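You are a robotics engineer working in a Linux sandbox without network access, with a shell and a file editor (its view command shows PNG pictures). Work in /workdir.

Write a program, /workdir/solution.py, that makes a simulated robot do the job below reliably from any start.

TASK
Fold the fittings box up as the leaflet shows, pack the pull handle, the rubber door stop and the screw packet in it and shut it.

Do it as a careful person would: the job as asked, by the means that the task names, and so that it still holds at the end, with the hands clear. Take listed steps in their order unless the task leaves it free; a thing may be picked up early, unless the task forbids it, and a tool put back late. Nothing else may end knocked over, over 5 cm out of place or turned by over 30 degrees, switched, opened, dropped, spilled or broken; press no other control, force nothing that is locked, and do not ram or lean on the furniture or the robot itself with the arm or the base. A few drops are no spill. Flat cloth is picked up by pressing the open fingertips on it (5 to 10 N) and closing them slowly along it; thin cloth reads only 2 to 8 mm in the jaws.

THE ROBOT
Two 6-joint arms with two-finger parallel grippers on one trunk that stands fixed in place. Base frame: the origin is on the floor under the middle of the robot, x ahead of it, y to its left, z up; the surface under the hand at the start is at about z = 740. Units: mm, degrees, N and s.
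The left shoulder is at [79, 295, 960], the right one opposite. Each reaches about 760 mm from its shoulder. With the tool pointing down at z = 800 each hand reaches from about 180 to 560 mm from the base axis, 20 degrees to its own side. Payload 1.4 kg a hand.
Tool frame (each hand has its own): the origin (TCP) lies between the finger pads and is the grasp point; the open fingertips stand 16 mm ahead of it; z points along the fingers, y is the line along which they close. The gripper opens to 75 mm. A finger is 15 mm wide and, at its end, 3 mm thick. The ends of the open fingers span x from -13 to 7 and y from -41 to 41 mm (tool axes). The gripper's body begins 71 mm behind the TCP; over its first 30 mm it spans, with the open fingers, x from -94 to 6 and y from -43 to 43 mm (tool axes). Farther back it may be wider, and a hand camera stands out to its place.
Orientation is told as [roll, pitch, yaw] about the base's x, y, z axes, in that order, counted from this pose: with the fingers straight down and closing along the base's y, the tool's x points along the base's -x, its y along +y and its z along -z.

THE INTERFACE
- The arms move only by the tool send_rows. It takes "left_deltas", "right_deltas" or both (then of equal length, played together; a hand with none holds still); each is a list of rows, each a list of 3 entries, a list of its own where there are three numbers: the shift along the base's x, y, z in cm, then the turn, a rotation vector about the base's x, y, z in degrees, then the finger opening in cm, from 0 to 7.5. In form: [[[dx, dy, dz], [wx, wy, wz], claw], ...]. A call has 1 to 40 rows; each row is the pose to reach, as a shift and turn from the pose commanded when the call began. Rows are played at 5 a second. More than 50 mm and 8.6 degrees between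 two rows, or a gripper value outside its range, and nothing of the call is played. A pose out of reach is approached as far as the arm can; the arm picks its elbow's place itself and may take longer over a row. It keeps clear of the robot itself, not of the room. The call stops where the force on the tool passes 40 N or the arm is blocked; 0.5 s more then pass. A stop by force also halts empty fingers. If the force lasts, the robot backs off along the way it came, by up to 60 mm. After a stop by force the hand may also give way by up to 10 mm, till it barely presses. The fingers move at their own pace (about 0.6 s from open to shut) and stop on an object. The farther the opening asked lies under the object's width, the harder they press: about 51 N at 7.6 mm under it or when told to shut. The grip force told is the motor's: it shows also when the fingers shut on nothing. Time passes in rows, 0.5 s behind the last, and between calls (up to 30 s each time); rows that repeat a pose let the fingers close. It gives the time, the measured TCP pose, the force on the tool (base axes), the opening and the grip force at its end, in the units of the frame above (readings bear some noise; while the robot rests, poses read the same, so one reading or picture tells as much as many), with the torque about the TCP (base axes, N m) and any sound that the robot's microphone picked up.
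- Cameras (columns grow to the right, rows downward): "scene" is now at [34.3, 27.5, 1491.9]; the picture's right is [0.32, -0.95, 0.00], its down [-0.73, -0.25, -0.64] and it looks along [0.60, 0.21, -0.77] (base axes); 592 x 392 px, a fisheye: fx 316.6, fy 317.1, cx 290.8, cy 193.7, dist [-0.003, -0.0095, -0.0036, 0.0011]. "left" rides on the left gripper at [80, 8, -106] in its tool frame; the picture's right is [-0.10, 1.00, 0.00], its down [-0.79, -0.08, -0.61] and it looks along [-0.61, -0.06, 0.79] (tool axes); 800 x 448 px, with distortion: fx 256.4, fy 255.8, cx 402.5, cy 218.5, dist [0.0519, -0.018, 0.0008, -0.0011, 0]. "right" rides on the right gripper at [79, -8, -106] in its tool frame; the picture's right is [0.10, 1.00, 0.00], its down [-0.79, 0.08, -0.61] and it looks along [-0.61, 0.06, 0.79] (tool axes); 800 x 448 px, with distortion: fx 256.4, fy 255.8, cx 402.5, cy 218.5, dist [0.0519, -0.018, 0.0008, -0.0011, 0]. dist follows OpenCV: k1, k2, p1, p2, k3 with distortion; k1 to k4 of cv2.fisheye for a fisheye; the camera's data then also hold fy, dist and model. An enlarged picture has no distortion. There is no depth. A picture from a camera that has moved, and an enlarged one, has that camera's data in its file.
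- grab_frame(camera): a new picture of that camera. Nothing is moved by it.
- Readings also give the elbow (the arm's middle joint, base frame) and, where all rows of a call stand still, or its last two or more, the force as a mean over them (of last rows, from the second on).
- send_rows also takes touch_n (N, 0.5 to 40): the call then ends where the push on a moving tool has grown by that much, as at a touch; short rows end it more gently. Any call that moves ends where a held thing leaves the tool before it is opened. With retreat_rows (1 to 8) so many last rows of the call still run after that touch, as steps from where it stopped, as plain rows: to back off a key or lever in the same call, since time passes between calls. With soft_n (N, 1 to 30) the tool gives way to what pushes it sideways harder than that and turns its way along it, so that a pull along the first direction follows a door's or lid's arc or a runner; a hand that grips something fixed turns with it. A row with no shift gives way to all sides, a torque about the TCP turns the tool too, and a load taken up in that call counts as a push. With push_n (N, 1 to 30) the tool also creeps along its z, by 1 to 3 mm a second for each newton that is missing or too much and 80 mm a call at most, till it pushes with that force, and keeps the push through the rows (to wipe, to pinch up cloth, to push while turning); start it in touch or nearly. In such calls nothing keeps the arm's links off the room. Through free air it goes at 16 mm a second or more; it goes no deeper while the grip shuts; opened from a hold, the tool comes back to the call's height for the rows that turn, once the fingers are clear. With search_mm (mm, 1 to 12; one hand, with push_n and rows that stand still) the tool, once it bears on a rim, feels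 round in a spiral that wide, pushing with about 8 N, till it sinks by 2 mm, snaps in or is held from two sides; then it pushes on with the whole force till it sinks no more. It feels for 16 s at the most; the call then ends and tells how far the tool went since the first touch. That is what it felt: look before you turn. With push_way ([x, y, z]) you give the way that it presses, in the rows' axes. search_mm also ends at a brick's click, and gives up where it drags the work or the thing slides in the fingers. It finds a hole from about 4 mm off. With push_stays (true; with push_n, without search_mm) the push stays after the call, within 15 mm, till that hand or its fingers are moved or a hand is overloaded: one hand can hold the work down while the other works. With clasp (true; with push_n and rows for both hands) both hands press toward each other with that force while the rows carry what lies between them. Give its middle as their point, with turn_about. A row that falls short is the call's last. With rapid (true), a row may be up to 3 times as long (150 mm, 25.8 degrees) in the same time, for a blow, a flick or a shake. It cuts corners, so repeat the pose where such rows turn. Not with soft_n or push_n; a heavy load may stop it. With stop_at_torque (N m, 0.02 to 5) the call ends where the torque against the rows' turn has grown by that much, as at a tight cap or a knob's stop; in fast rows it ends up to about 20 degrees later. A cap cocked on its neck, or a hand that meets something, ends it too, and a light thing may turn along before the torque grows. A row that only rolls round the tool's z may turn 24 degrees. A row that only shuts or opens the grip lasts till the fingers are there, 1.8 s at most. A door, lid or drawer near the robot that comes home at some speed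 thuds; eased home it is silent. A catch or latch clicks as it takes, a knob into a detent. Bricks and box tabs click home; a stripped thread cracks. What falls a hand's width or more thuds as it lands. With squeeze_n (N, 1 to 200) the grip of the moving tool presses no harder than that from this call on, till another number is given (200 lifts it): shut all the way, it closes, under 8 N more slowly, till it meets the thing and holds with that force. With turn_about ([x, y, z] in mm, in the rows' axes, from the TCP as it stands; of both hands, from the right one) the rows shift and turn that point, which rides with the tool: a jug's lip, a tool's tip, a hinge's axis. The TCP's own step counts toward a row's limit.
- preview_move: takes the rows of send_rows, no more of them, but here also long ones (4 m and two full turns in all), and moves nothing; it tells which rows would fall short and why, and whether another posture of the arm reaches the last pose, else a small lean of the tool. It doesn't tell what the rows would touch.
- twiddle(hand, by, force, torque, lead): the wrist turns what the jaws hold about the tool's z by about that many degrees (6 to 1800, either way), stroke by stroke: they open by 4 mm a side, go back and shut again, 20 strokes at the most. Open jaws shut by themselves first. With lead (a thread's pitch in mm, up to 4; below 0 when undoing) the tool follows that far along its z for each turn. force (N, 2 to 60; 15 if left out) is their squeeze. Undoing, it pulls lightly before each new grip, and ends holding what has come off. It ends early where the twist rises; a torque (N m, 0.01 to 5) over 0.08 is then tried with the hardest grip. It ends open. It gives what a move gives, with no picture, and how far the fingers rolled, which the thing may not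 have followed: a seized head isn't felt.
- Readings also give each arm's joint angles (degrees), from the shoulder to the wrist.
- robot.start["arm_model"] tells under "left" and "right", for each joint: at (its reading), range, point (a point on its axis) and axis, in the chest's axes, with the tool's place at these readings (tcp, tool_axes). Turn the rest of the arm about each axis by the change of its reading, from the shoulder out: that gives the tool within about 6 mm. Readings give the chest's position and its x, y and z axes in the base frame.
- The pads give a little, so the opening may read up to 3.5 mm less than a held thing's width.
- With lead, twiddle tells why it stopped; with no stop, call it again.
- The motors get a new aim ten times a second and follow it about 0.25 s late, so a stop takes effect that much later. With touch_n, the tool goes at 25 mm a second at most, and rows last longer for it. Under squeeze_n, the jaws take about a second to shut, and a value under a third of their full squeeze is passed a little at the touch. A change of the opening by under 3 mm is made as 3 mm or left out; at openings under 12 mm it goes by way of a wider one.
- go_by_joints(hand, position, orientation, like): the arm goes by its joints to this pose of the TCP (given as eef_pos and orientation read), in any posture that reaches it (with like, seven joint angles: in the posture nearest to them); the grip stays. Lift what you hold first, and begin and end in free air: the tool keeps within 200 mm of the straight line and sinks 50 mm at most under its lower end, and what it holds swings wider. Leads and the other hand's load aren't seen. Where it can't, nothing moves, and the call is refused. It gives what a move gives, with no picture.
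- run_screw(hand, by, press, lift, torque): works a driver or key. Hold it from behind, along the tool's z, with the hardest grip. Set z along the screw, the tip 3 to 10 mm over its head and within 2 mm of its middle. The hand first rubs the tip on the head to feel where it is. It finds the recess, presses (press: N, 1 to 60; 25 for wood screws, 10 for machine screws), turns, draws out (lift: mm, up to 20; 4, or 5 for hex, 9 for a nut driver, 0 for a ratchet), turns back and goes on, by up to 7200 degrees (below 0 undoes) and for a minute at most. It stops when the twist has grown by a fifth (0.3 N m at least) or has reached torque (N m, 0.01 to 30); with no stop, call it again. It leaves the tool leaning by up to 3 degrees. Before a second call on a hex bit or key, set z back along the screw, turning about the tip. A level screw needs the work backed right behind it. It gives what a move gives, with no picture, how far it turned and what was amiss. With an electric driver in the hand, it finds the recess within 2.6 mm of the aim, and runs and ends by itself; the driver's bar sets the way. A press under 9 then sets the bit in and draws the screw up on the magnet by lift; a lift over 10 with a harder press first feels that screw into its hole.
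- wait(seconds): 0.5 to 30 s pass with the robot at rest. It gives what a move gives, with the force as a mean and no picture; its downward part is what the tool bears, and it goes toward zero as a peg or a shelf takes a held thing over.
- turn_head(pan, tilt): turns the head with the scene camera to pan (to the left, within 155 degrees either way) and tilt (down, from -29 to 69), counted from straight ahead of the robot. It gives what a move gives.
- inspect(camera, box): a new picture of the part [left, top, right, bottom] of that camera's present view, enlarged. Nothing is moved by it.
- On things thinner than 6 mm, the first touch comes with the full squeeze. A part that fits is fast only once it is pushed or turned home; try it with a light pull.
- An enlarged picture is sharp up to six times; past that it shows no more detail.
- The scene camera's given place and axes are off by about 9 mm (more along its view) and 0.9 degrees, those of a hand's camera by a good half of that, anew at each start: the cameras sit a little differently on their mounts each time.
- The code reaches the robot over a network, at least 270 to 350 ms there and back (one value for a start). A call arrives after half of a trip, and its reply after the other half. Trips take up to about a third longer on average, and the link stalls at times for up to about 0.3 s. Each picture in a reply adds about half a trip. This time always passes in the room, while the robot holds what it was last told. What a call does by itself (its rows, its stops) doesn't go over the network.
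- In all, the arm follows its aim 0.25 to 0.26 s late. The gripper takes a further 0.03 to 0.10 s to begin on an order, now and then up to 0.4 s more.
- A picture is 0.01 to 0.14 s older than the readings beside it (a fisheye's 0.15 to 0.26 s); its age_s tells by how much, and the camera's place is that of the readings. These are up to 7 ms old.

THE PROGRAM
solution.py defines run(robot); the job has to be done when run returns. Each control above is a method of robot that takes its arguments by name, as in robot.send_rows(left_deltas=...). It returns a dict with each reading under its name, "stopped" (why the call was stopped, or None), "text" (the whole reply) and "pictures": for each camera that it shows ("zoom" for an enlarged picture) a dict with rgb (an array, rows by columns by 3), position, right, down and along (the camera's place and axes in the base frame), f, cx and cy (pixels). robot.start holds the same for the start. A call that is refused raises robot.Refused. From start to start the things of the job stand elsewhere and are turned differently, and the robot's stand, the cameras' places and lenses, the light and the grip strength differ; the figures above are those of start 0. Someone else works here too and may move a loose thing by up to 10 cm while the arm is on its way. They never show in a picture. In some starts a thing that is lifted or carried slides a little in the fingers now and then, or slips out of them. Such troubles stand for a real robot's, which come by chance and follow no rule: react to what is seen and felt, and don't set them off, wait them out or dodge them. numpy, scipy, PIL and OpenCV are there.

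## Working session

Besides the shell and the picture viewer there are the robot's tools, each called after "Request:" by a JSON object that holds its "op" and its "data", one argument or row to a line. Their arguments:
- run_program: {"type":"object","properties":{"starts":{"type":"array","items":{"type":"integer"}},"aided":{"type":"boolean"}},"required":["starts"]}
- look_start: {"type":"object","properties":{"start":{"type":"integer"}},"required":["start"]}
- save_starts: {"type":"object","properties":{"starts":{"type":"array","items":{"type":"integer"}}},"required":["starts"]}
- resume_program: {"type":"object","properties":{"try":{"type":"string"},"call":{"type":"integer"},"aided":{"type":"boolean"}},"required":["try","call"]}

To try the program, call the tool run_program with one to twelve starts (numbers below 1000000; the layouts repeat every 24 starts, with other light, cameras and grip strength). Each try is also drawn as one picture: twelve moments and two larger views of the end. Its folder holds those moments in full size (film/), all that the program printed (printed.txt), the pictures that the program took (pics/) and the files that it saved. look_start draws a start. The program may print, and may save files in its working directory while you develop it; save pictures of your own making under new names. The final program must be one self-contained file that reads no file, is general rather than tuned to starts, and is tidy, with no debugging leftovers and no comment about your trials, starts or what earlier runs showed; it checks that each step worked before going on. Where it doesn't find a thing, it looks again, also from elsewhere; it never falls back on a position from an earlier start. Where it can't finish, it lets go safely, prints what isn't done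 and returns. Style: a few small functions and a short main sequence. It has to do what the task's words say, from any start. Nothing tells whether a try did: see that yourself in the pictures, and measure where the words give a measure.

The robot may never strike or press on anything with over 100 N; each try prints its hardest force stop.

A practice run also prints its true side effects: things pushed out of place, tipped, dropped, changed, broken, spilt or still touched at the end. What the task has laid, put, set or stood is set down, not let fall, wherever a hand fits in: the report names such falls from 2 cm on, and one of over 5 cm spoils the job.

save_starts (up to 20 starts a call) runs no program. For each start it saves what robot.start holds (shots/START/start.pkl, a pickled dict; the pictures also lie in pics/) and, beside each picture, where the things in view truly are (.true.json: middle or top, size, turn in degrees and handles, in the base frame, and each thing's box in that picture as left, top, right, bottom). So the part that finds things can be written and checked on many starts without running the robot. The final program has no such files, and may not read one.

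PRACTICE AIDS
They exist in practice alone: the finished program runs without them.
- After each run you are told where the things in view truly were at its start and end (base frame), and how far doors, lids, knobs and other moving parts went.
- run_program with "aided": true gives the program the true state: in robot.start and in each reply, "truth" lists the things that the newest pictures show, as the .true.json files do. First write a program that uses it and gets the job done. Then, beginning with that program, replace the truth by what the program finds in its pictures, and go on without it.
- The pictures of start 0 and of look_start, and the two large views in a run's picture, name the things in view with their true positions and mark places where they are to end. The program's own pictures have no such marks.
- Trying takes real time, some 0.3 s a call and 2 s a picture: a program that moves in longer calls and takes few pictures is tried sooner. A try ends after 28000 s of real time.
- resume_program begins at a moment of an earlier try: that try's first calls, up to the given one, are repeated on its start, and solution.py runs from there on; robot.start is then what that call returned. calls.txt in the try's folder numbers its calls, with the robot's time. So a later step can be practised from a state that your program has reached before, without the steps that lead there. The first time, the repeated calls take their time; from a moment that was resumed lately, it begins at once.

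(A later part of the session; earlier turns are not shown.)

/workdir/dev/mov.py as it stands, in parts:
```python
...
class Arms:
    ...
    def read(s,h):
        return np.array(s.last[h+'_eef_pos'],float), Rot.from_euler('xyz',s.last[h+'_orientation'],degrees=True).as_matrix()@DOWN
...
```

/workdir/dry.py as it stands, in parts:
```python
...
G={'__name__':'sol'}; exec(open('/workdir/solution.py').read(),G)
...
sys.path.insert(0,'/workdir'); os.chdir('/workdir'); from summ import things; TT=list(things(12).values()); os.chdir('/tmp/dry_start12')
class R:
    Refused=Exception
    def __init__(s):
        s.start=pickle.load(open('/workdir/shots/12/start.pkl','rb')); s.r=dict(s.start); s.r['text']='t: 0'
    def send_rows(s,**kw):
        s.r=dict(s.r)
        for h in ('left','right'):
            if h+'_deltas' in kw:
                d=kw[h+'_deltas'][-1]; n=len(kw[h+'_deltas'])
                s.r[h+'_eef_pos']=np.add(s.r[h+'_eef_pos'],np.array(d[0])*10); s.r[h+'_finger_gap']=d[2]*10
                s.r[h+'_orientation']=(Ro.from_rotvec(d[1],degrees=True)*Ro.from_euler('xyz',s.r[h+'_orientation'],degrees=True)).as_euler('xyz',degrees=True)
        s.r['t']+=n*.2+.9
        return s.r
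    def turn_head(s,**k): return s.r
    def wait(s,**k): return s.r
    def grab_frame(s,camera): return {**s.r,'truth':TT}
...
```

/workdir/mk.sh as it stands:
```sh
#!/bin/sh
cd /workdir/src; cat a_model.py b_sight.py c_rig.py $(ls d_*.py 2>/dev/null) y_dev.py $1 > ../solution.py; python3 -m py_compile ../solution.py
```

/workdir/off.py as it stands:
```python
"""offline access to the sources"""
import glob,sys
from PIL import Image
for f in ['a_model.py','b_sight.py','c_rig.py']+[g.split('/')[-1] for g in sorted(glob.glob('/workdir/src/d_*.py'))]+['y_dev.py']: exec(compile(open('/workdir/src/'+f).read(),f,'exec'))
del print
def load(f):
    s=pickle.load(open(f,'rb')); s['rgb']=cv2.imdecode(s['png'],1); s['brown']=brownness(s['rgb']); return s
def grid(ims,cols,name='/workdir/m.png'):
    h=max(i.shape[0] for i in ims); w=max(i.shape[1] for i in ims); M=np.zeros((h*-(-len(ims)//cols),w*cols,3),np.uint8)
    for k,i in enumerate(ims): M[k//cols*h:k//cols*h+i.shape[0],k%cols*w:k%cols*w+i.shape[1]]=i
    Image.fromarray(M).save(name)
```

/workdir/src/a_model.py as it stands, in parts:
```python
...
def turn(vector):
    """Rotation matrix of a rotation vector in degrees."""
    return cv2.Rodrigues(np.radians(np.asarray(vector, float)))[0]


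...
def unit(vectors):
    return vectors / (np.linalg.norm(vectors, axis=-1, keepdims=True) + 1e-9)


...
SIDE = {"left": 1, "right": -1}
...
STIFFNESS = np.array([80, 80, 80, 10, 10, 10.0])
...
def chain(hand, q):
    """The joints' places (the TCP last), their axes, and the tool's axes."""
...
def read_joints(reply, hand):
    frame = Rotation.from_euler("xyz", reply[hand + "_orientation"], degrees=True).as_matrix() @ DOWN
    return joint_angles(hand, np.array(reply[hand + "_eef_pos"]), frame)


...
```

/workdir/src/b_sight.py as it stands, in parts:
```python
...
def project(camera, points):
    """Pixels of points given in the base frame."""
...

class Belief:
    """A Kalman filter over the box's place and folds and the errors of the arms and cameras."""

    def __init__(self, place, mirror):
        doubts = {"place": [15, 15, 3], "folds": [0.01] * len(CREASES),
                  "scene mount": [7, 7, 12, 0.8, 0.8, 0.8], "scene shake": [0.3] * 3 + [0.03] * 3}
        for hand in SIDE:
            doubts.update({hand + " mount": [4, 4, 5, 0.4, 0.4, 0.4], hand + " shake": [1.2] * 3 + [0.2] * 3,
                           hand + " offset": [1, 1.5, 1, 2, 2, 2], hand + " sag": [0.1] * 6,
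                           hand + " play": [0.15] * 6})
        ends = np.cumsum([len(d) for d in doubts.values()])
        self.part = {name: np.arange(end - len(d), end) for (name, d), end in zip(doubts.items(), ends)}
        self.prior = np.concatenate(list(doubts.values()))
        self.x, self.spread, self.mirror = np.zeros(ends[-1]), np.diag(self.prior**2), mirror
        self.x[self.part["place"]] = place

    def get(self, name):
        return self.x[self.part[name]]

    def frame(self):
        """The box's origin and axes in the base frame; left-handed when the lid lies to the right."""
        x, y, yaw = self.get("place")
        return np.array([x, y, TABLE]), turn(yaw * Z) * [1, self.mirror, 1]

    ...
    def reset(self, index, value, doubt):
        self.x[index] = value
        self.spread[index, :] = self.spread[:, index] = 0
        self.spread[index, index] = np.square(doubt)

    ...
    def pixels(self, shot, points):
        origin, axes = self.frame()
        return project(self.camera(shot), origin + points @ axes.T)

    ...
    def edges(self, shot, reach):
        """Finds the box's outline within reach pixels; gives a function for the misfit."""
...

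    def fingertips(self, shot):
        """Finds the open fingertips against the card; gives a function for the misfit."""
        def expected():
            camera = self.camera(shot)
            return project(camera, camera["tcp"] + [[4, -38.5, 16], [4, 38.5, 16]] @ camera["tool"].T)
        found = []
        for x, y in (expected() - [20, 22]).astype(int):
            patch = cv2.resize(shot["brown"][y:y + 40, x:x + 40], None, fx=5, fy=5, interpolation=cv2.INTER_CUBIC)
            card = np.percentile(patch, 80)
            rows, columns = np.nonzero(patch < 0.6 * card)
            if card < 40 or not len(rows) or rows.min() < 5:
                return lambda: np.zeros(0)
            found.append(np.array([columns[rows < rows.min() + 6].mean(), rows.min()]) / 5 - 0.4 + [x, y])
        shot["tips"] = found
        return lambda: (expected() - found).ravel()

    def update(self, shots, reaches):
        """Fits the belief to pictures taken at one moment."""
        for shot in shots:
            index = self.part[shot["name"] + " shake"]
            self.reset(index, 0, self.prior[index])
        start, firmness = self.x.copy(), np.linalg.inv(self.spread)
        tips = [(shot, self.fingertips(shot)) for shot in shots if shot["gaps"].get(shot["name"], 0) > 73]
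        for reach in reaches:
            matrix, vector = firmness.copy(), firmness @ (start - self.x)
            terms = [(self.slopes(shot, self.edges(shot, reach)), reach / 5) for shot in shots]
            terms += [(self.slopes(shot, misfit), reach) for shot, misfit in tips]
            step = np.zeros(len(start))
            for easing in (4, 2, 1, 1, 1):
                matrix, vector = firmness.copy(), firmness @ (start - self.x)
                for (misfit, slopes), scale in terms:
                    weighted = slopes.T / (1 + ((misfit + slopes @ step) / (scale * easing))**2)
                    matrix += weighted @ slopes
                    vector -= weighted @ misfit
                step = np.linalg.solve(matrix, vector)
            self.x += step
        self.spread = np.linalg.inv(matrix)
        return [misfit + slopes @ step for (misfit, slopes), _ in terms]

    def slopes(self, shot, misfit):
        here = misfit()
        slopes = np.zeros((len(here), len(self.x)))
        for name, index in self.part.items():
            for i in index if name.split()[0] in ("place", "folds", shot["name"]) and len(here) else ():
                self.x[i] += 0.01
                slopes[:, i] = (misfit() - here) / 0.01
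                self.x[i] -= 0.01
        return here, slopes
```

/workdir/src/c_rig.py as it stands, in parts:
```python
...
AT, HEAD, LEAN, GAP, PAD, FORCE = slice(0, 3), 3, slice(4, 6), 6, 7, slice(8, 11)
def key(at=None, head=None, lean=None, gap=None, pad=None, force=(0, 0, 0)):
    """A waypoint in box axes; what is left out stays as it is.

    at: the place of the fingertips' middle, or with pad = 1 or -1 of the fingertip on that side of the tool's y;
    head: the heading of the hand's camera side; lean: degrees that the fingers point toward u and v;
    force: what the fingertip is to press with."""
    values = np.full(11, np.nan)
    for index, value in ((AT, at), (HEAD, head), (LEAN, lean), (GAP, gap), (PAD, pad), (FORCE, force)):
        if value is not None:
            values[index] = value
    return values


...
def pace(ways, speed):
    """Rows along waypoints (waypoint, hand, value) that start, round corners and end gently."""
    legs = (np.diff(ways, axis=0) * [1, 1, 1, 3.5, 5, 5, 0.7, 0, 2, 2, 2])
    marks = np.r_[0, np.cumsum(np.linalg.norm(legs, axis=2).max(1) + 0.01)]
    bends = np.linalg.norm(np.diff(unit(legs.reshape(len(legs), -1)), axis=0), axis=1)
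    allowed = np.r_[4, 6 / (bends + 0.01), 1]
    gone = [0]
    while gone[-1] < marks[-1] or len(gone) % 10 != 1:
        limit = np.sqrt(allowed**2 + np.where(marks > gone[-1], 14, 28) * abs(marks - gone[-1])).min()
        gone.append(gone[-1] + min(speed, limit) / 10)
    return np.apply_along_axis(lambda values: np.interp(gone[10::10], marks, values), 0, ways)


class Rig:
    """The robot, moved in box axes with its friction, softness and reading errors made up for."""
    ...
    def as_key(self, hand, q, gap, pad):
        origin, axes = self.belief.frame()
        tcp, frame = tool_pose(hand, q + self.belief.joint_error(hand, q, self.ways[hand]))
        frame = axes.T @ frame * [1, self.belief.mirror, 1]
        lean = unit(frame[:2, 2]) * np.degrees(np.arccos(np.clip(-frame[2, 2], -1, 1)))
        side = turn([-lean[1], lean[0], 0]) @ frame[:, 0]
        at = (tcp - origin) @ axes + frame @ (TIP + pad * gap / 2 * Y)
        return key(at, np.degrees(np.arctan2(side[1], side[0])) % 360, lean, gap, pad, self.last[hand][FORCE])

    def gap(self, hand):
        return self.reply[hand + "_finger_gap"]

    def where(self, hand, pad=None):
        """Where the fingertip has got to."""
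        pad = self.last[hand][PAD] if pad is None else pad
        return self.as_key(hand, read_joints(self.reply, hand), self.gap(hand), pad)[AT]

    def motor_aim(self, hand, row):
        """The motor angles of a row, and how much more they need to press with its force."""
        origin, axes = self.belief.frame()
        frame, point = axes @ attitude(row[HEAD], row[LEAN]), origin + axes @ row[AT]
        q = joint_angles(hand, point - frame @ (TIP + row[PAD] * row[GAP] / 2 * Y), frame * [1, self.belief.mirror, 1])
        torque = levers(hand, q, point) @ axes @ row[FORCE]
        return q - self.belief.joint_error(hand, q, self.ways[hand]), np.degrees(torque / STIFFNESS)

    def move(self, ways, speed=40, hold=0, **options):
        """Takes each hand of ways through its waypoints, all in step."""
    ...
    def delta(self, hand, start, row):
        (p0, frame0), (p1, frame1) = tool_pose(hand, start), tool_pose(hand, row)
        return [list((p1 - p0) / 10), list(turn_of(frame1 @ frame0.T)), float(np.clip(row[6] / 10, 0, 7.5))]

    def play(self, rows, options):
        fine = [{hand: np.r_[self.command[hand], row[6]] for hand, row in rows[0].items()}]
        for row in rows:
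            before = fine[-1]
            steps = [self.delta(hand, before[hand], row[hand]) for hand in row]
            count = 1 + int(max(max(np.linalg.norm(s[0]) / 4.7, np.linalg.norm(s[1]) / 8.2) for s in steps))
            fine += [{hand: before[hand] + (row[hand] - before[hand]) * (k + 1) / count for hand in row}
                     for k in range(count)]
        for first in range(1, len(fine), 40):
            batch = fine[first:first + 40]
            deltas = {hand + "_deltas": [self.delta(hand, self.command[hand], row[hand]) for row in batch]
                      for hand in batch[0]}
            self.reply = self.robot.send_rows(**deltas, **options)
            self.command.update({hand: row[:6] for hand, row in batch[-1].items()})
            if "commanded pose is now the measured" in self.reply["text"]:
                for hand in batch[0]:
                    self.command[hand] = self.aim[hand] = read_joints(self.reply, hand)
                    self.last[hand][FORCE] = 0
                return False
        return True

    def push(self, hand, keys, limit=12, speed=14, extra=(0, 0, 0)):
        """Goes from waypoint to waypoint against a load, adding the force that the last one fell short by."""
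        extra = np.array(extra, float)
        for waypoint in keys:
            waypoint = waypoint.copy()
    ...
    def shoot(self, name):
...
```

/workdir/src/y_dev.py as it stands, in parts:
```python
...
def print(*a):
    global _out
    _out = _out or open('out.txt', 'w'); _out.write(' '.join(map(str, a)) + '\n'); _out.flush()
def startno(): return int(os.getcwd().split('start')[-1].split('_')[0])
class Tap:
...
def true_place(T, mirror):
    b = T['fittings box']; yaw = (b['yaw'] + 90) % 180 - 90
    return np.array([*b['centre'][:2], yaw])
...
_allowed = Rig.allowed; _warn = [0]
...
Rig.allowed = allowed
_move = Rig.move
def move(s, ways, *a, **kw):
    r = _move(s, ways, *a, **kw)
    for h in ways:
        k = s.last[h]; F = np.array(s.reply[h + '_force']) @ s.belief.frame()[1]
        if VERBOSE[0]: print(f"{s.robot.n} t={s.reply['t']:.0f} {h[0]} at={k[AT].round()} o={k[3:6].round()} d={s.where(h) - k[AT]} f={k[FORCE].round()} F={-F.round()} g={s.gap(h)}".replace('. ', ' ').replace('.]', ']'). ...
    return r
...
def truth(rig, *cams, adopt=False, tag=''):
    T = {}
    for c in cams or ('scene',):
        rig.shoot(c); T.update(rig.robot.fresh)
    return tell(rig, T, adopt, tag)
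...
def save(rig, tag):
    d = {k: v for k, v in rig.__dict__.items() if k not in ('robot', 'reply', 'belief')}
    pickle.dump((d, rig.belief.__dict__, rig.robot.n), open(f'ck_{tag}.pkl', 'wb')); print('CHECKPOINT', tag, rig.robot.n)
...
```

View /workdir/m.png

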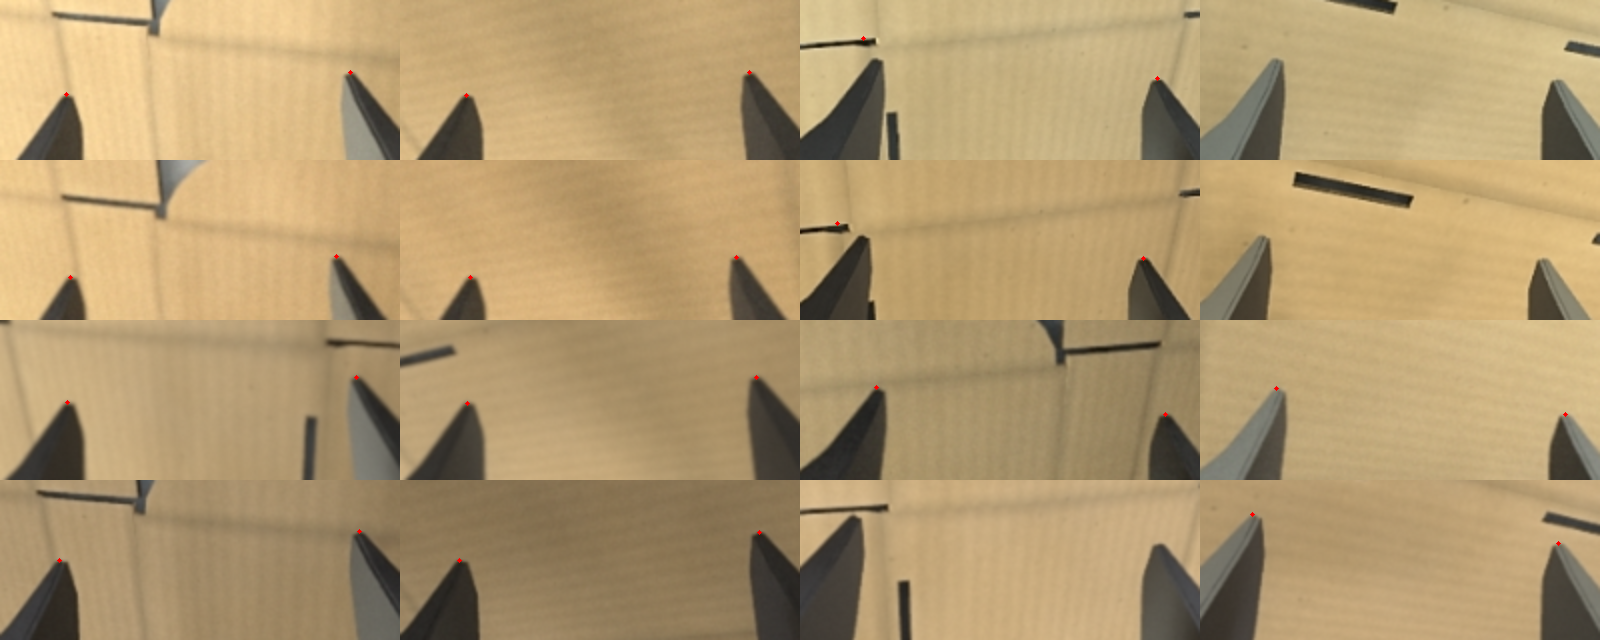

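```bash
cd /workdir; python3 - <<'EOF'
s=open('src/b_sight.py').read()
a=s.index('    def fingertips'); b=s.index('    def update')
s=s[:a]+'''    def fingertips(self, shot):
        """Finds the open fingertips against the card; gives a function for the misfit."""
        def expected():
            camera, half = self.camera(shot), shot["gaps"][shot["name"]] / 2 + 1
            return project(camera, camera["tcp"] + [[4, -half, 16], [4, half, 16]] @ camera["tool"].T)
        found = []
        for x, y in (expected() - 32).astype(int):
            patch = cv2.resize(shot["brown"][y:y + 64, x:x + 64], None, fx=5, fy=5, interpolation=cv2.INTER_CUBIC)
            card = np.percentile(patch, 75)
            labels = cv2.connectedComponents((patch < 0.55 * card).astype(np.uint8))[1]
            rows, columns = np.nonzero(labels == 1 + np.bincount(labels[-1], minlength=2)[1:].argmax())
            if card < 30 or not len(rows) or rows.min() < 5 or np.ptp(columns[rows < rows.min() + 30]) > 50:
                return lambda: np.zeros(0)
            found.append(np.array([columns[rows < rows.min() + 8].mean(), rows.min()]) / 5 - 0.4 + [x, y])
        shot["tips"] = found
        return lambda: (expected() - found).ravel()

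'''+s[b:]
s=s.replace('> 73]','> 60]').replace('[4, 4, 5, 0.4, 0.4, 0.4]','[4, 4, 8, 0.4, 0.4, 0.4]')
open('src/b_sight.py','w').write(s)
EOF
cat > t1.py <<'EOF'
from off import *
from scipy.optimize import least_squares
np.set_printoptions(precision=2)
for r in (12,36,10,1):
    S=[load(f) for f in sorted(glob.glob(f'runs/014_start{r}/shots/*.pkl'))][1:15]
    T={}; [T.update(s['T']) for s in S]; m=-1 if r==10 else 1
    B=Belief(true_place(T,m),m); B.reset(B.part['place'],true_place(T,m),.4)
    ft=B.fingertips; B.fingertips=lambda s:(lambda:np.zeros(0))
    sh={'left':[],'right':[],'scene':[]}
    for i,s in enumerate(S): B.update([s],(40,24,12,6,3) if i<5 else (16,8,4,3)); sh[s['name']].append(B.get(s['name']+' shake'))
    for h in SIDE:
        out=[]
        for s in S:
            if s['name']==h and len(ft(s)()):
                c=B.camera(s); g=s['gaps'][h]/2+1
                out.append(least_squares(lambda x:(project(c,c['tcp']+(x+[[0,-g,0],[0,g,0]])@c['tool'].T)-s['tips']).ravel(),[4,0,16]).x)
        print(r,h,B.get(h+' mount'),len(out),'tip',np.mean(out,0),np.std(out,0),'shake',np.sqrt(np.mean(np.square(sh[h][2:]),0)))
EOF
python3 t1.py
```

```text
12 left [ 0.69 -2.68  3.52 -0.23 -0.33 -0.34] 0 tip nan nan shake [1.01 0.93 1.28 0.07 0.12 0.11]
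12 right [-4.83  1.68  2.52 -0.37  0.43  0.3 ] 0 tip nan nan shake [0.45 0.53 0.38 0.07 0.14 0.1 ]
36 left [ 1.14 -7.23 -4.53 -0.06 -0.18 -0.24] 1 tip [ 6.4   1.29 13.03] [0. 0. 0.] shake [0.93 0.85 1.42 0.07 0.11 0.1 ]
36 right [-0.16 -1.86  1.73  0.11  0.14 -0.05] 0 tip nan nan shake [0.38 0.54 0.23 0.07 0.12 0.08]
10 left [-0.76  1.14  9.59 -0.26  0.03  0.01] 0 tip nan nan shake [0.96 1.12 0.69 0.16 0.07 0.12]
10 right [-3.57 -1.83  6.95 -0.11 -0.29 -0.05] 1 tip [21.52  4.28 -0.78] [0. 0. 0.] shake [0.73 1.36 1.34 0.01 0.11 0.08]
1 left [-1.38  2.1  10.3  -0.27  0.09  0.05] 0 tip nan nan shake [0.83 0.75 1.07 0.05 0.08 0.11]
1 right [ 0.65  5.95 11.21 -0.21 -0.08 -0.19] 0 tip nan nan shake [0.64 0.87 0.52 0.18 0.08 0.07]
numpy/_core/fromnumeric.py:3860: RuntimeWarning: Mean of empty slice.
  return _methods._mean(a, axis=axis, dtype=dtype,
numpy/_core/_methods.py:144: RuntimeWarning: invalid value encountered in scalar divide
  ret = ret.dtype.type(ret / rcount)
numpy/_core/_methods.py:222: RuntimeWarning: Degrees of freedom <= 0 for slice
  ret = _var(a, axis=axis, dtype=dtype, out=out, ddof=ddof,
numpy/_core/_methods.py:180: RuntimeWarning: invalid value encountered in divide
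  arrmean = um.true_divide(arrmean, div, out=arrmean,
numpy/_core/_methods.py:214: RuntimeWarning: invalid value encountered in scalar divide
  ret = ret.dtype.type(ret / rcount)
```

```bash
cd /workdir; sed -i 's/rows.min() + 30\]) > 50/rows.min() + 30]) > 90/' src/b_sight.py; python3 t1.py
```

```text
12 left [ 0.69 -2.68  3.52 -0.23 -0.33 -0.34] 3 tip [ 7.53  0.54 14.34] [0.27 0.52 0.05] shake [1.01 0.93 1.28 0.07 0.12 0.11]
12 right [-4.83  1.68  2.52 -0.37  0.43  0.3 ] 4 tip [ 7.2  -0.6  12.62] [0.07 0.44 0.28] shake [0.45 0.53 0.38 0.07 0.14 0.1 ]
36 left [ 1.14 -7.23 -4.53 -0.06 -0.18 -0.24] 4 tip [ 6.37  0.77 13.08] [0.1  0.47 0.11] shake [0.93 0.85 1.42 0.07 0.11 0.1 ]
36 right [-0.16 -1.86  1.73  0.11  0.14 -0.05] 4 tip [ 6.72 -0.59 12.44] [0.24 0.26 0.11] shake [0.38 0.54 0.23 0.07 0.12 0.08]
10 left [-0.76  1.14  9.59 -0.26  0.03  0.01] 6 tip [ 5.37  1.44 15.74] [0.65 0.23 0.12] shake [0.96 1.12 0.69 0.16 0.07 0.12]
10 right [-3.57 -1.83  6.95 -0.11 -0.29 -0.05] 4 tip [10.7   1.19  9.37] [6.26 1.79 5.86] shake [0.73 1.36 1.34 0.01 0.11 0.08]
1 left [-1.38  2.1  10.3  -0.27  0.09  0.05] 4 tip [ 7.53 -0.38 12.57] [0.38 0.33 0.31] shake [0.83 0.75 1.07 0.05 0.08 0.11]
1 right [ 0.65  5.95 11.21 -0.21 -0.08 -0.19] 6 tip [ 8.32  0.41 10.57] [0.41 0.59 0.17] shake [0.64 0.87 0.52 0.18 0.08 0.07]
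```

```bash
cd /workdir/src; cat > e7.py <<'EOF'
def run(robot):
    rig = Rig(Tap(robot)); rig.belief = Belief([380, 0, 0], 1); VERBOSE[0] = 0
    rig.move({'left': [key((0, 220, 60), 150, (0, 0), 75)], 'right': [key((0, -220, 60), 210, (0, 0), 75)]})
    rng = np.random.default_rng(startno()); log = []
    while len(log) < 260:
        c = rng.uniform([-120, -70, 10], [100, 70, 60]); d = rng.uniform([-90, 0, -20], [90, 0, 20]); g = rng.choice([0, 75])
        P = {}; ok = True; args = {}
        for h, s in SIDE.items():
            head = 180 - s * rng.uniform(-70, 130); lean = (rng.uniform(-30, 40), -s * rng.uniform(-15, 50)); P[h] = []
            for t in np.linspace(200, -20, 39):
                q = rig.motor_aim(h, key(c + s * d + s * t * Y, head, lean, g, 0))[0]; P[h].append(q)
                ok &= abs(_allowed(rig, h, q) - q).max() < .01
                if not ok: break
            if not ok: break
            args[h + '_deltas'] = [rig.delta(h, rig.command[h], np.r_[q, g]) for q in P[h]]
        if not ok: continue
        try: text = robot.preview_move(**args)['text']
        except robot.Refused as e: text = 'REF ' + str(e)
        log.append((P, g, text))
        if len(log) < 4: print(text)
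    pickle.dump(log, open('log.pkl', 'wb'))
EOF
../mk.sh e7.py
```

```text
(no output)
```

Request:
{"op": "run_program", "data": {
  "starts": [3],
  "aided": true
}}

```text
start 3: the program ran to its end; ended at 109 s after 261 calls; force stops 0; side effects: none; picture: runs/015_start3/film.png
truly, at the start (base frame, mm): fittings box middle [422.0, -105.0, 741.0], turned -169.0 degrees; pull handle middle [515.0, 173.0, 750.0], turned -90.0 degrees; fittings box inside top [422.0, -107.0, 743.0], turned -169.0 degrees; rubber door stop middle [348.0, 220.0, 750.0], turned -158.0 degrees; screw packet middle [745.0, -393.0, 750.0], turned 98.0 degrees; hanger screw middle [470.0, 503.0, 762.0], turned 0.0 degrees; hanger screw middle [470.0, 478.0, 762.0], turned 0.0 degrees; hanger screw middle [470.0, 528.0, 762.0], turned 0.0 degrees; hanger screw middle [470.0, 453.0, 762.0], turned 0.0 degrees; screw block middle [470.0, 490.0, 750.0], turned -90.0 degrees; hub cap middle [400.0, 605.0, 745.0], turned 0.0 degrees; electric cross screwdriver middle [584.0, 470.0, 899.0], turned -90.0 degrees; way bar (green end pushed in: it drives in; red: o middle [579.0, 470.0, 848.0], slid to 5.0 (shut -5.0, open 5.0); hub cap middle [400.0, 660.0, 745.0], turned 0.0 degrees; fittings box right side middle [298.0, -130.0, 741.0], turned to 0.0 degrees (shut 90.0, open 0.0); fittings box right back ear middle [318.0, -228.0, 741.0], turned to 0.0 degrees (shut 90.0, open 0.0)
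truly, at the end (base frame, mm): fittings box middle [422.0, -105.0, 741.0], turned -169.0 degrees; pull handle middle [515.0, 173.0, 750.0], turned -90.0 degrees; fittings box inside top [422.0, -107.0, 743.0], turned -169.0 degrees; rubber door stop middle [348.0, 220.0, 750.0], turned -158.0 degrees; screw packet middle [745.0, -393.0, 750.0], turned 98.0 degrees; fittings box back wall middle [442.0, -204.0, 741.0], turned to -0.0 degrees (shut 90.0, open 0.0); fittings box right back ear middle [318.0, -228.0, 741.0], turned to 0.0 degrees (shut 90.0, open 0.0); fittings box lid middle [461.0, -298.0, 741.0], turned to 0.0 degrees (shut 90.0, open 0.0); fittings box right lid wing middle [348.0, -324.0, 741.0], turned to 0.0 degrees (shut 90.0, open 0.0); fittings box right side middle [298.0, -130.0, 741.0], turned to 0.0 degrees (shut 90.0, open 0.0); fittings box inner wall middle [391.0, 49.0, 741.0], turned to 0.0 degrees (shut 90.0, open 0.0); fittings box left back ear middle [565.0, -179.0, 741.0], turned to 0.0 degrees (shut 90.0, open 0.0); fittings box wall top middle [396.0, 22.0, 741.0], turned to -0.0 degrees (shut 90.0, open 0.0); fittings box lid flap middle [479.0, -388.0, 741.0], turned to 0.0 degrees (shut 90.0, open 0.0); fittings box left lid wing middle [575.0, -279.0, 741.0], turned to 0.0 degrees (shut 90.0, open 0.0); fittings box left side middle [545.0, -80.0, 741.0], turned to 0.0 degrees (shut 90.0, open 0.0)
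truly, parts that move: way bar (green end pushed in: it drives in; red: o slides from -5 (shut) to 5 (open) mm: 5 at the start, 5 to 5 on the way, 5 at the end; fittings box right side turns from 90 (shut) to 0 (open) degrees: 0 at the start, 0 to 0 on the way, 0 at the end; fittings box right back ear turns from 90 (shut) to 0 (open) degrees: 0 at the start, 0 to 0 on the way, 0 at the end; fittings box back wall turns from 90 (shut) to 0 (open) degrees: -0 at the start, -0 to -0 on the way, -0 at the end; fittings box lid turns from 90 (shut) to 0 (open) degrees: 0 at the start, 0 to 0 on the way, 0 at the end; fittings box right lid wing turns from 90 (shut) to 0 (open) degrees: 0 at the start, 0 to 0 on the way, 0 at the end; fittings box inner wall turns from 90 (shut) to 0 (open) degrees: 0 at the start, 0 to 0 on the way, 0 at the end; fittings box left back ear turns from 90 (shut) to 0 (open) degrees: 0 at the start, 0 to 0 on the way, 0 at the end
```

```bash
cd /workdir; cut -c1-700 runs/015*/out.txt
```

```text
every row is in reach
every row is in reach
every row is in reach
```

```bash
cd /workdir; python3 - <<'EOF'
import pickle,collections,re
L=pickle.load(open('runs/015_start3/log.pkl','rb'))
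C=collections.Counter(re.sub(r'[-\d.]+(, [-\d.]+)*','#',t)[:260] for _,_,t in L)
for k,v in C.most_common(8): print(v,k)
print([t for _,_,t in L if 'other' in t][:2])
EOF
```

```text
179 every row is in reach
37 left hand would fall short: row # (row #: the arm would meet the other arm; short by # mm and # degrees; another posture of the arm reaches the last pose)
15 left hand would fall short: row # (row #: the arm would meet the robot's body; short by # mm and # degrees; no clear posture reaches the last pose from here; it does with the tool turned by [#] degrees about the base axes)
10 right hand would fall short: row # (row #: the arm would meet the other arm; short by # mm and # degrees; another posture of the arm reaches the last pose)
8 right hand would fall short: row # (row #: the arm would meet the robot's body; short by # mm and # degrees; no clear posture reaches the last pose from here; it does with the tool turned by [#] degrees about the base axes)
6 left hand would fall short: row # (row #: the arm would meet the robot's body; short by # mm and # degrees; no clear posture reaches the last pose from here)
2 right hand would fall short: row # (row #: the arm would meet the robot's body; short by # mm and # degrees; no clear posture reaches the last pose from here)
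2 right hand would fall short: row # (row #: the arm would meet the other arm; short by # mm and # degrees; no clear posture reaches the last pose from here; it does with the tool turned by [#] degrees about the base axes)
['left hand would fall short: row 20 (row 20: the arm would meet the other arm; short by 6.0 mm and 0.0 degrees; another posture of the arm reaches the last pose)', 'left hand would fall short: row 38 (row 38: the arm would meet the other arm; short by 4.0 mm and 0.0 degrees; another posture of the arm reaches the last pose)']
```

```bash
cd /workdir/src; cat > e7.py <<'EOF'
def run(robot):
    rig = Rig(Tap(robot)); rig.belief = Belief([380, 0, 0], 1); VERBOSE[0] = 0
    rig.move({'left': [key((0, 220, 60), 150, (0, 0), 75)], 'right': [key((-40, -300, 80), 210, (0, 0), 75)]})
    rng = np.random.default_rng(startno()); log = []
    for head, lean, gl in [(180, (0, 0), 0), (180, (0, -30), 75), (180, (10, -50), 0), (90, (0, 0), 0), (90, (0, -25), 75), (135, (20, -20), 0), (135, (35, -35), 0), (240, (0, 0), 0), (220, (0, -35), 75), (180, (-15, -35), 0), (180, (0, 0), 75)]:
        rig.move({'left': [key((-10, 20, 60), head, lean, gl)]}, hold=3); n = len(log)
        while len(log) < n + 40:
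            c = rng.uniform([-150, 0, 30], [130, 0, 100]); g = 75; h = 'right'
            hd = 180 + rng.uniform(-80, 130); ln = (rng.uniform(-30, 40), rng.uniform(-15, 50)); P = []
            for t in np.linspace(-300, 20, 40):
                q = rig.motor_aim(h, key(c + t * Y, hd, ln, g, 0))[0]
                if abs(_allowed(rig, h, q) - q).max() > .01: break
                P.append(q)
            if len(P) < 34: continue
            try: text = robot.preview_move(right_deltas=[rig.delta(h, rig.command[h], np.r_[q, g]) for q in P])['text']
            except robot.Refused as e: text = 'REF ' + str(e)
            log.append((read_joints(rig.reply, 'left'), gl, P, text))
    pickle.dump(log, open('log.pkl', 'wb'))
EOF
../mk.sh e7.py
```

```text
(no output)
```

Request:
{"op": "run_program", "data": {
  "starts": [3],
  "aided": true
}}

```text
start 3: the program ran to its end; ended at 207 s after 452 calls; force stops 0; side effects: none; picture: runs/016_start3/film.png
truly, at the start (base frame, mm): fittings box middle [422.0, -105.0, 741.0], turned -169.0 degrees; pull handle middle [515.0, 173.0, 750.0], turned -90.0 degrees; fittings box inside top [422.0, -107.0, 743.0], turned -169.0 degrees; rubber door stop middle [348.0, 220.0, 750.0], turned -158.0 degrees; screw packet middle [745.0, -393.0, 750.0], turned 98.0 degrees; hanger screw middle [470.0, 503.0, 762.0], turned 0.0 degrees; hanger screw middle [470.0, 478.0, 762.0], turned 0.0 degrees; hanger screw middle [470.0, 528.0, 762.0], turned 0.0 degrees; hanger screw middle [470.0, 453.0, 762.0], turned 0.0 degrees; screw block middle [470.0, 490.0, 750.0], turned -90.0 degrees; hub cap middle [400.0, 605.0, 745.0], turned 0.0 degrees; electric cross screwdriver middle [584.0, 470.0, 899.0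], turned -90.0 degrees; way bar (green end pushed in: it drives in; red: o middle [579.0, 470.0, 848.0], slid to 5.0 (shut -5.0, open 5.0); hub cap middle [400.0, 660.0, 745.0], turned 0.0 degrees; fittings box right side middle [298.0, -130.0, 741.0], turned to 0.0 degrees (shut 90.0, open 0.0); fittings box right back ear middle [318.0, -228.0, 741.0], turned to 0.0 degrees (shut 90.0, open 0.0)
truly, at the end (base frame, mm): fittings box middle [422.0, -105.0, 741.0], turned -169.0 degrees; pull handle middle [515.0, 173.0, 750.0], turned -90.0 degrees; fittings box inside top [422.0, -107.0, 743.0], turned -169.0 degrees; rubber door stop middle [348.0, 220.0, 750.0], turned -158.0 degrees; screw packet middle [745.0, -393.0, 750.0], turned 98.0 degrees; fittings box wall top middle [396.0, 22.0, 741.0], turned to -0.0 degrees (shut 90.0, open 0.0); fittings box inner wall middle [391.0, 49.0, 741.0], turned to 0.0 degrees (shut 90.0, open 0.0); fittings box front wall middle [402.0, -6.0, 741.0], turned to -0.0 degrees (shut 90.0, open 0.0); fittings box right lid wing middle [348.0, -324.0, 741.0], turned to 0.0 degrees (shut 90.0, open 0.0); fittings box right back ear middle [318.0, -228.0, 741.0], turned to 0.0 degrees (shut 90.0, open 0.0); fittings box right front ear middle [278.0, -29.0, 741.0], turned to -0.0 degrees (shut 90.0, open 0.0); fittings box lid middle [461.0, -298.0, 741.0], turned to 0.0 degrees (shut 90.0, open 0.0); fittings box left front ear middle [525.0, 20.0, 741.0], turned to -0.0 degrees (shut 90.0, open 0.0); fittings box back wall middle [442.0, -204.0, 741.0], turned to -0.0 degrees (shut 90.0, open 0.0); fittings box right side middle [298.0, -130.0, 741.0], turned to 0.0 degrees (shut 90.0, open 0.0); fittings box lid flap middle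 [479.0, -388.0, 741.0], turned to 0.0 degrees (shut 90.0, open 0.0)
truly, parts that move: way bar (green end pushed in: it drives in; red: o slides from -5 (shut) to 5 (open) mm: 5 at the start, 5 to 5 on the way, 5 at the end; fittings box right side turns from 90 (shut) to 0 (open) degrees: 0 at the start, 0 to 0 on the way, 0 at the end; fittings box right back ear turns from 90 (shut) to 0 (open) degrees: 0 at the start, 0 to 0 on the way, 0 at the end; fittings box right lid wing turns from 90 (shut) to 0 (open) degrees: 0 at the start, 0 to 0 on the way, 0 at the end; fittings box lid turns from 90 (shut) to 0 (open) degrees: 0 at the start, 0 to 0 on the way, 0 at the end; fittings box back wall turns from 90 (shut) to 0 (open) degrees: -0 at the start, -0 to -0 on the way, -0 at the end; fittings box inner wall turns from 90 (shut) to 0 (open) degrees: 0 at the start, 0 to 0 on the way, 0 at the end; fittings box lid flap turns from 90 (shut) to 0 (open) degrees: 0 at the start, 0 to 0 on the way, 0 at the end
```

```bash
cd /workdir; cat > coll.py <<'EOF'
from off import *
import re
from scipy.optimize import least_squares
L=pickle.load(open('runs/016_start3/log.pkl','rb'))
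D=[];free=[]
for ql,gl,P,t in L:
    m=re.search(r'row (\d+): the arm would meet the other arm; short by ([\d.]+)',t)
    if m and int(m[1])>1:
        k=int(m[1])-1; f=min(1,float(m[2])/8.2); D.append((ql,P[k]+(P[k-1]-P[k])*f,gl))
    elif 'every' in t: free.append((ql,P[-1],gl))
print(len(L),len(D),len(free))
def frames(h,q):
    p,a,R=chain(h,q); R4=turn(q[0]*Z)@turn(sum(q[1:4])*Y); R3=turn(q[0]*Z)@turn(sum(q[1:3])*Y)
    return np.array([p[-1],p[4],p[3]]),np.array([R,R4,R3])
F=[[frames(h,d[i]) for d in D+free] for i,h in enumerate(('left','right'))]
F=[(np.array([f[0] for f in G]),np.array([f[1] for f in G])) for G in F]
S=[(0,0,0,0,12),(0,-20,0,-45,30),(0,-70,22,-85,28),(0,-70,-22,-85,28),(0,-15,22,-85,28),(0,-15,-22,-85,28),(0,-44,0,-125,35),(0,85,0,-115,32),(0,30,0,-125,15),(1,0,0,0,38),(1,30,0,0,35),(1,-30,0,0,35),(2,0,0,0,42),(2,0,0,-60,35),(2,0,0,-130,35)]
fr=np.array([s[0] for s in S]); x0=np.array([s[1:] for s in S],float)
def dist(x,arg=False):
    C=[p[:,fr]+np.einsum('nkij,kj->nki',R[:,fr],x[:,:3]*[1,s,1]) for (p,R),s in zip(F,(1,-1))]
    d=np.linalg.norm(C[0][:,:,None]-C[1][:,None],axis=3)-x[:,3][:,None]-x[:,3]
    d=d.reshape(len(d),-1)
    return np.divmod(d.argmin(1),len(x)) if arg else d.min(1)
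d=dist(x0); print(np.percentile(d[:len(D)],[0,10,50,90,100])); x0[:,3]+=np.median(d[:len(D)])/2
def res(y):
    d=dist(y.reshape(-1,4)); return np.r_[d[:len(D)],np.minimum(0,d[len(D):]),(y-x0.ravel())*.3]
r=least_squares(res,x0.ravel(),loss='soft_l1',f_scale=3); x=r.x.reshape(-1,4); d=dist(x)
print(np.percentile(d[:len(D)],[0,2,10,50,90,98,100]),d[len(D):].min()); print(np.c_[fr,x.round(),np.bincount(np.r_[dist(x,1)],minlength=len(x))].astype(int).tolist())
EOF
python3 coll.py
```

```text
440 197 224
[-52.1 -34.3   0.4  35.   56.9]
[-17.4  -9.6  -4.9   0.2   6.3  14.2  39.7] -12.901173277686443
[[0, 0, 7, 3, 4, 54], [0, -12, -5, -43, 19, 79], [0, -96, 15, -72, 10, 66], [0, -88, -54, -89, 14, 139], [0, -11, 13, -81, 16, 11], [0, -18, -19, -89, 8, 22], [0, -38, -3, -127, 6, 4], [0, 85, -2, -117, 9, 74], [0, 32, 4, -119, 2, 13], [1, 2, -8, -25, 39, 36], [1, 30, -3, -4, 28, 4], [1, -65, -11, 1, 29, 259], [2, -2, 7, 0, 65, 73], [2, -1, 2, -60, 33, 0], [2, 0, 0, -130, 35, 8]]
```

```bash
cd /workdir/src; python3 - <<'EOF'
s=open('b_sight.py').read()
a=s.index('    def fingertips'); b=s.index('    def slopes')
s=s[:a]+'''    def fingertips(self, shot):
        """Where the open fingertips should show in their own hand's picture."""
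        camera, half = self.camera(shot), shot["gaps"][shot["name"]] / 2 + 1
        return project(camera, camera["tcp"] + [[7, -half, 13], [7, half, 13]] @ camera["tool"].T)

    def learn_mount(self, shots):
        """Places a hand's camera by the fingertips that it sees against the card."""
        found = [[dark_tip(shot["brown"], near) for near in self.fingertips(shot)] for shot in shots]
        found = [tips for tips in found if np.isfinite(tips).all()]
        if len(found) > 1:
            start, firmness = self.x.copy(), np.linalg.inv(self.spread)
            for _ in range(3):
                misfit = self.slopes(shots[0], lambda: 2 * (self.fingertips(shots[0]) - np.median(found, 0)).ravel())
                self.solve(start, firmness, [misfit], 1000)

    def update(self, shots, reaches):
        """Fits the belief to pictures taken at one moment; gives the misfits in pixels."""
        for shot in shots:
            index = self.part[shot["name"] + " shake"]
            self.reset(index, 0, self.prior[index])
        start, firmness = self.x.copy(), np.linalg.inv(self.spread)
        for reach in reaches:
            left = self.solve(start, firmness, [self.slopes(s, self.edges(s, reach)) for s in shots], reach / 5)
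        return left

    def solve(self, start, firmness, terms, scale):
        misfit, slopes = (np.concatenate(a) for a in zip(*terms))
        step = np.zeros(len(start))
        for easing in (4, 2, 1, 1, 1):
            weighted = slopes.T / (1 + ((misfit + slopes @ step) / (scale * easing))**2)
            self.spread = np.linalg.inv(firmness + weighted @ slopes)
            step = self.spread @ (firmness @ (start - self.x) - weighted @ misfit)
        self.x += step
        return misfit + slopes @ step

'''+s[b:]
s=s.replace('''class Belief:''','''def dark_tip(brown, near):
    """The upper end of a finger that stands against card near this pixel, or NaN."""
    x, y = (near - 32).astype(int)
    patch = cv2.resize(brown[y:y + 64, x:x + 64], None, fx=5, fy=5, interpolation=cv2.INTER_CUBIC)
    card = np.percentile(patch, 75)
    labels = cv2.connectedComponents((patch < 0.55 * card).astype(np.uint8))[1]
    rows, columns = np.nonzero(labels == 1 + np.bincount(labels[-1], minlength=2)[1:].argmax())
    if card < 30 or not len(rows) or rows.min() < 5 or np.ptp(columns[rows < rows.min() + 30]) > 90:
        return np.full(2, np.nan)
    return np.array([columns[rows < rows.min() + 8].mean(), rows.min()]) / 5 - 0.4 + [x, y]


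class Belief:''')
open('b_sight.py','w').write(s)
s=open('c_rig.py').read()
s=s.replace('''    return np.apply_along_axis(lambda values: np.interp(gone[10::10], marks, values), 0, ways)
''','''    rows = np.apply_along_axis(lambda values: np.interp(gone[10::10], marks, values), 0, ways)
    rows[..., GAP] = ways[np.minimum(np.searchsorted(marks, gone[10::10]), len(ways) - 1), :, GAP]
    return rows
''')
s=s.replace('''or with pad = 1 or -1 of the fingertip on that side of the tool's y;''','''or of the point that lies pad mm from it along the tool's y;''')
s=s.replace('pad * gap / 2 * Y','pad * Y').replace('row[PAD] * row[GAP] / 2 * Y','row[PAD] * Y').replace('5, 5, 0.7, 0, 2','5, 5, 0.3, 1, 2')
s=s.replace('''                return False
''','''                return False
            if "out of reach" in self.reply["text"]:
                for hand in batch[0]:
                    self.aim[hand] = read_joints(self.reply, hand)
                    self.command[hand] = self.aim[hand] + np.degrees(self.torques(hand) / STIFFNESS)
                return False
''')
s=s.replace('''    def motor_aim(''','''    def torques(self, hand):
        """What the motors give beyond the arm's weight."""
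        points, axes, _ = chain(hand, read_joints(self.reply, hand))
        moments = np.cross(points[-1] - points[:-1], self.reply[hand + "_force"]) / 1000
        return -(axes * (moments + self.reply[hand + "_wrist_torque"])).sum(1)

    def motor_aim(''')
open('c_rig.py','w').write(s)
s=open('y_dev.py').read()
s=s.replace('''_move = Rig.move
''','''_S = np.array([[0, 0, 7, 3, 4], [0, -12, -5, -43, 19], [0, -96, 15, -72, 10], [0, -88, -54, -89, 14], [0, -11, 13, -81, 16], [0, -18, -19, -89, 8], [0, -38, -3, -127, 6], [0, 85, -2, -117, 9], [0, 32, 4, -119, 2], [1, 2, -8, -25, 39], [1, 30, -3, -4, 28], [1, -65, -11, 1, 29], [2, -2, 7, 0, 65], [2, -1, 2, -60, 33], [2, 0, 0, -130, 35]], float)
def clearance(qs):
    C = []
    for h, sg in SIDE.items():
        q = qs[h]; p, a, R = chain(h, q); f = _S[:, 0].astype(int)
        Rs = np.array([R, turn(q[0] * Z) @ turn(sum(q[1:4]) * Y), turn(q[0] * Z) @ turn(sum(q[1:3]) * Y)])
        C.append(p[[-1, 4, 3]][f] + np.einsum('kij,kj->ki', Rs[f], _S[:, 1:4] * [1, sg, 1]))
    return (np.linalg.norm(C[0][:, None] - C[1], axis=2) - _S[:, 4][:, None] - _S[:, 4]).min()
_play = Rig.play
def play(s, rows, options):
    c = min(clearance({**s.command, **r}) for r in rows)
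    if c < 25: print('CLOSE', s.robot.n + 1, round(c))
    return _play(s, rows, options)
Rig.play = play
_move = Rig.move
''')
s=s.replace('''g={s.gap(h)}"''','''g={s.gap(h)}{' sync=' + str(read_joints(s.reply, h) + np.degrees(s.torques(h) / STIFFNESS) - s.command[h]) if VERBOSE[0] > 1 else ''}"''')
s+='''
def setup(robot):
    rig = Rig(Tap(robot)); rig.robot.turn_head(pan=0, tilt=62)
    rig.shoot('scene'); T = rig.robot.fresh
    m = 1 if abs(T['fittings box']['yaw']) < 90 else -1
    rig.belief = B = Belief(true_place(T, m), m)
    F, L = ('right', 'left')[::m]; rig.F, rig.L = F, L
    for i in range(4):
        o, ax = B.frame(); goal = np.array([GOAL[0], GOAL[1] * m, 740.]); yaw = B.get('place')[2] * m
        if np.linalg.norm(o - goal) < 12 and abs(yaw) < 4: break
        def g(p): return (goal + np.array(p) * [1, m, 1] - o) @ ax
        a, b = np.array([-60, -50, 3]), np.array([-60, 200, 3]); fa, fb = 4 * unit(g(a) - a) - 6 * Z, 4 * unit(g(b) - b) - 6 * Z
        rig.move({F: [key(a + 60 * Z, 200, (0, 0), 20), key(a + 25 * Z)], L: [key(b + 60 * Z, 160, (0, 0), 20), key(b + 25 * Z)]})
        rig.move({F: [key(a), key(force=-6 * Z), key(force=fa), key(g(a), 200 - yaw, force=fa)], L: [key(b), key(force=-6 * Z), key(force=fb), key(g(b), 160 - yaw, force=fb)]}, 8)
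        rig.move({F: [key(force=-6 * Z), key(g(a) + 60 * Z)], L: [key(force=-6 * Z), key(g(b) + 60 * Z)]})
        B.reset(B.part['place'], true_place(truth(rig, F, 'scene'), m), .4)
    views = [((-20, -130, 90), 265, (0, 5), (-20, 250, 90), 95, (0, -5)),
             ((-110, -50, 70), 180, (-10, 25), (-110, 190, 70), 180, (-10, -25)),
             ((20, -70, 50), 285, (-15, 0), (20, 230, 50), 75, (-15, 0)),
             ((-70, -110, 60), 240, (25, -10), (-70, 240, 60), 120, (25, 10)),
             ((-100, -60, 40), 135, (0, 0), (-80, 220, 40), 225, (0, 0)),
             ((-30, -200, 120), 250, (0, 15), (-30, 330, 120), 110, (0, -15))]
    looks = []
    for i, v in enumerate(views):
        rig.move({F: [key(*v[:3], 75)], L: [key(*v[3:], 75)]}, hold=1)
        looks.append([rig.shoot(c) for c in (F, L) + (('scene',) if i == 5 else ())])
    for i in (0, 1): B.learn_mount([l[i] for l in looks])
    for i, shots in enumerate(looks[::-1]):
        r = B.update(shots, (40, 24, 12, 6, 3) if i < 2 else (16, 8, 4, 3)); print('fit', len(r), np.median(abs(r)).round(2), B.get('place'))
    save(rig, 'cal')
    return rig
GOAL = [375, -65]
'''
open('y_dev.py','w').write(s)
EOF
cat > e8.py <<'EOF'
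def pinch_roll(rig, h, s, inset, gap, roll, press, squeeze):
    p = np.array([s * (101.5 - inset), -30, 3])
    rig.move({h: [key(p + 70 * Z, 270, (-3 * s, 0), gap, s * gap / 2), key(p + 8 * Z)]})
    rig.move({h: [key(p), key(force=-press * Z)]}, 8)
    rig.move({h: [key(gap=0, force=-press * Z)]}, hold=4, squeeze_n=squeeze); truth(rig, h)
    for a in np.linspace(0, roll, 4)[1:]:
        pad = s * rig.gap(h) / 2
        rig.move({h: [key(rig.where(h, pad), lean=(s * a, 0), pad=pad, force=-press * Z)]}, 14, hold=2); truth(rig, h)
    pad = s * rig.gap(h) / 2; p = rig.where(h, pad); g = min(75, rig.gap(h) + (14 if rig.gap(h) > 35 else 45))
    rig.move({h: [key(p + 3 * Z, pad=pad), key(gap=g, pad=s * g / 2)]}); truth(rig, h)
    rig.move({h: [key(p + [-s * 10, 0, 20], lean=(s * 15, 0)), key(p + [-s * 15, 0, 80], lean=(0, 0))]}); truth(rig, h, adopt=True, tag='rest')
def run(robot):
    VERBOSE[0] = 2
    rig = setup(robot); F, L = rig.F, rig.L; VERBOSE[0] = 1
    for s in (1, -1):
        pinch_roll(rig, F, s, 5, 60, 40, 15, 20)
        pinch_roll(rig, F, s, 22, 75, 42, 20, 12)
        pinch_roll(rig, F, s, 22, 75, 55 if s > 0 else 42, 12, 25)
        save(rig, f'side{s}')
EOF
../mk.sh e8.py; cd ..; sed -i "s/os.chdir('\/tmp\/dry_start12')\nclass//" dry.py; python3 - <<'EOF'
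s=open('/workdir/dry.py').read()
s=s.replace("class R:","for t in TT:\n    if t['name']=='fittings box': t['centre']=[*G['GOAL'],741]; t['yaw']=0\nG['Belief'].update=lambda *a,**k:np.zeros(1); G['Belief'].learn_mount=lambda *a:0\nG['Rig'].where=lambda s,h,pad=None:s.as_key(h,s.aim[h],0,s.last[h][7] if pad is None else pad)[:3]\nclass R:")
open('/workdir/dry.py','w').write(s)
EOF
python3 dry.py | grep -A1 -E "CLIP|CLOSE" | cut -c1-120
```

```text
(no output)
```

```bash
cd /workdir; ls src; python3 dry.py | tail -8 | cut -c1-140; tail -12 solution.py
```

```text
a_model.py
b_sight.py
c_rig.py
e6.py
e7.py
e8.py
y_dev.py
100 t=153 r at=[-117 -30 1] o=[270 -42 0] d=[-0 -0 0] f=[ -0 -0 -12] F=[-0 1 -0] g=0.0
   T 101  [375 -65   0] tilt 0 
102 t=155 r at=[-117 -30 4] o=[270 -42 -0] d=[ 0 0 -0] f=[0 0 0] F=[-0 1 -0] g=45.0
   T 103  [375 -65   0] tilt 0 
104 t=158 r at=[-102 -30 81] o=[270 0 0] d=[-0 -0 0] f=[0 0 0] F=[-0 1 -0] g=45.0
   T 105 rest [375 -65   0] tilt 0 
CHECKPOINT side-1 105

        rig.move({h: [key(rig.where(h, pad), lean=(s * a, 0), pad=pad, force=-press * Z)]}, 14, hold=2); truth(rig, h)
    pad = s * rig.gap(h) / 2; p = rig.where(h, pad); g = min(75, rig.gap(h) + (14 if rig.gap(h) > 35 else 45))
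    rig.move({h: [key(p + 3 * Z, pad=pad), key(gap=g, pad=s * g / 2)]}); truth(rig, h)
    rig.move({h: [key(p + [-s * 10, 0, 20], lean=(s * 15, 0)), key(p + [-s * 15, 0, 80], lean=(0, 0))]}); truth(rig, h, adopt=True, tag='rest')
def run(robot):
    VERBOSE[0] = 2
    rig = setup(robot); F, L = rig.F, rig.L; VERBOSE[0] = 1
    for s in (1, -1):
        pinch_roll(rig, F, s, 5, 60, 40, 15, 20)
        pinch_roll(rig, F, s, 22, 75, 42, 20, 12)
        pinch_roll(rig, F, s, 22, 75, 55 if s > 0 else 42, 12, 25)
        save(rig, f'side{s}')
```

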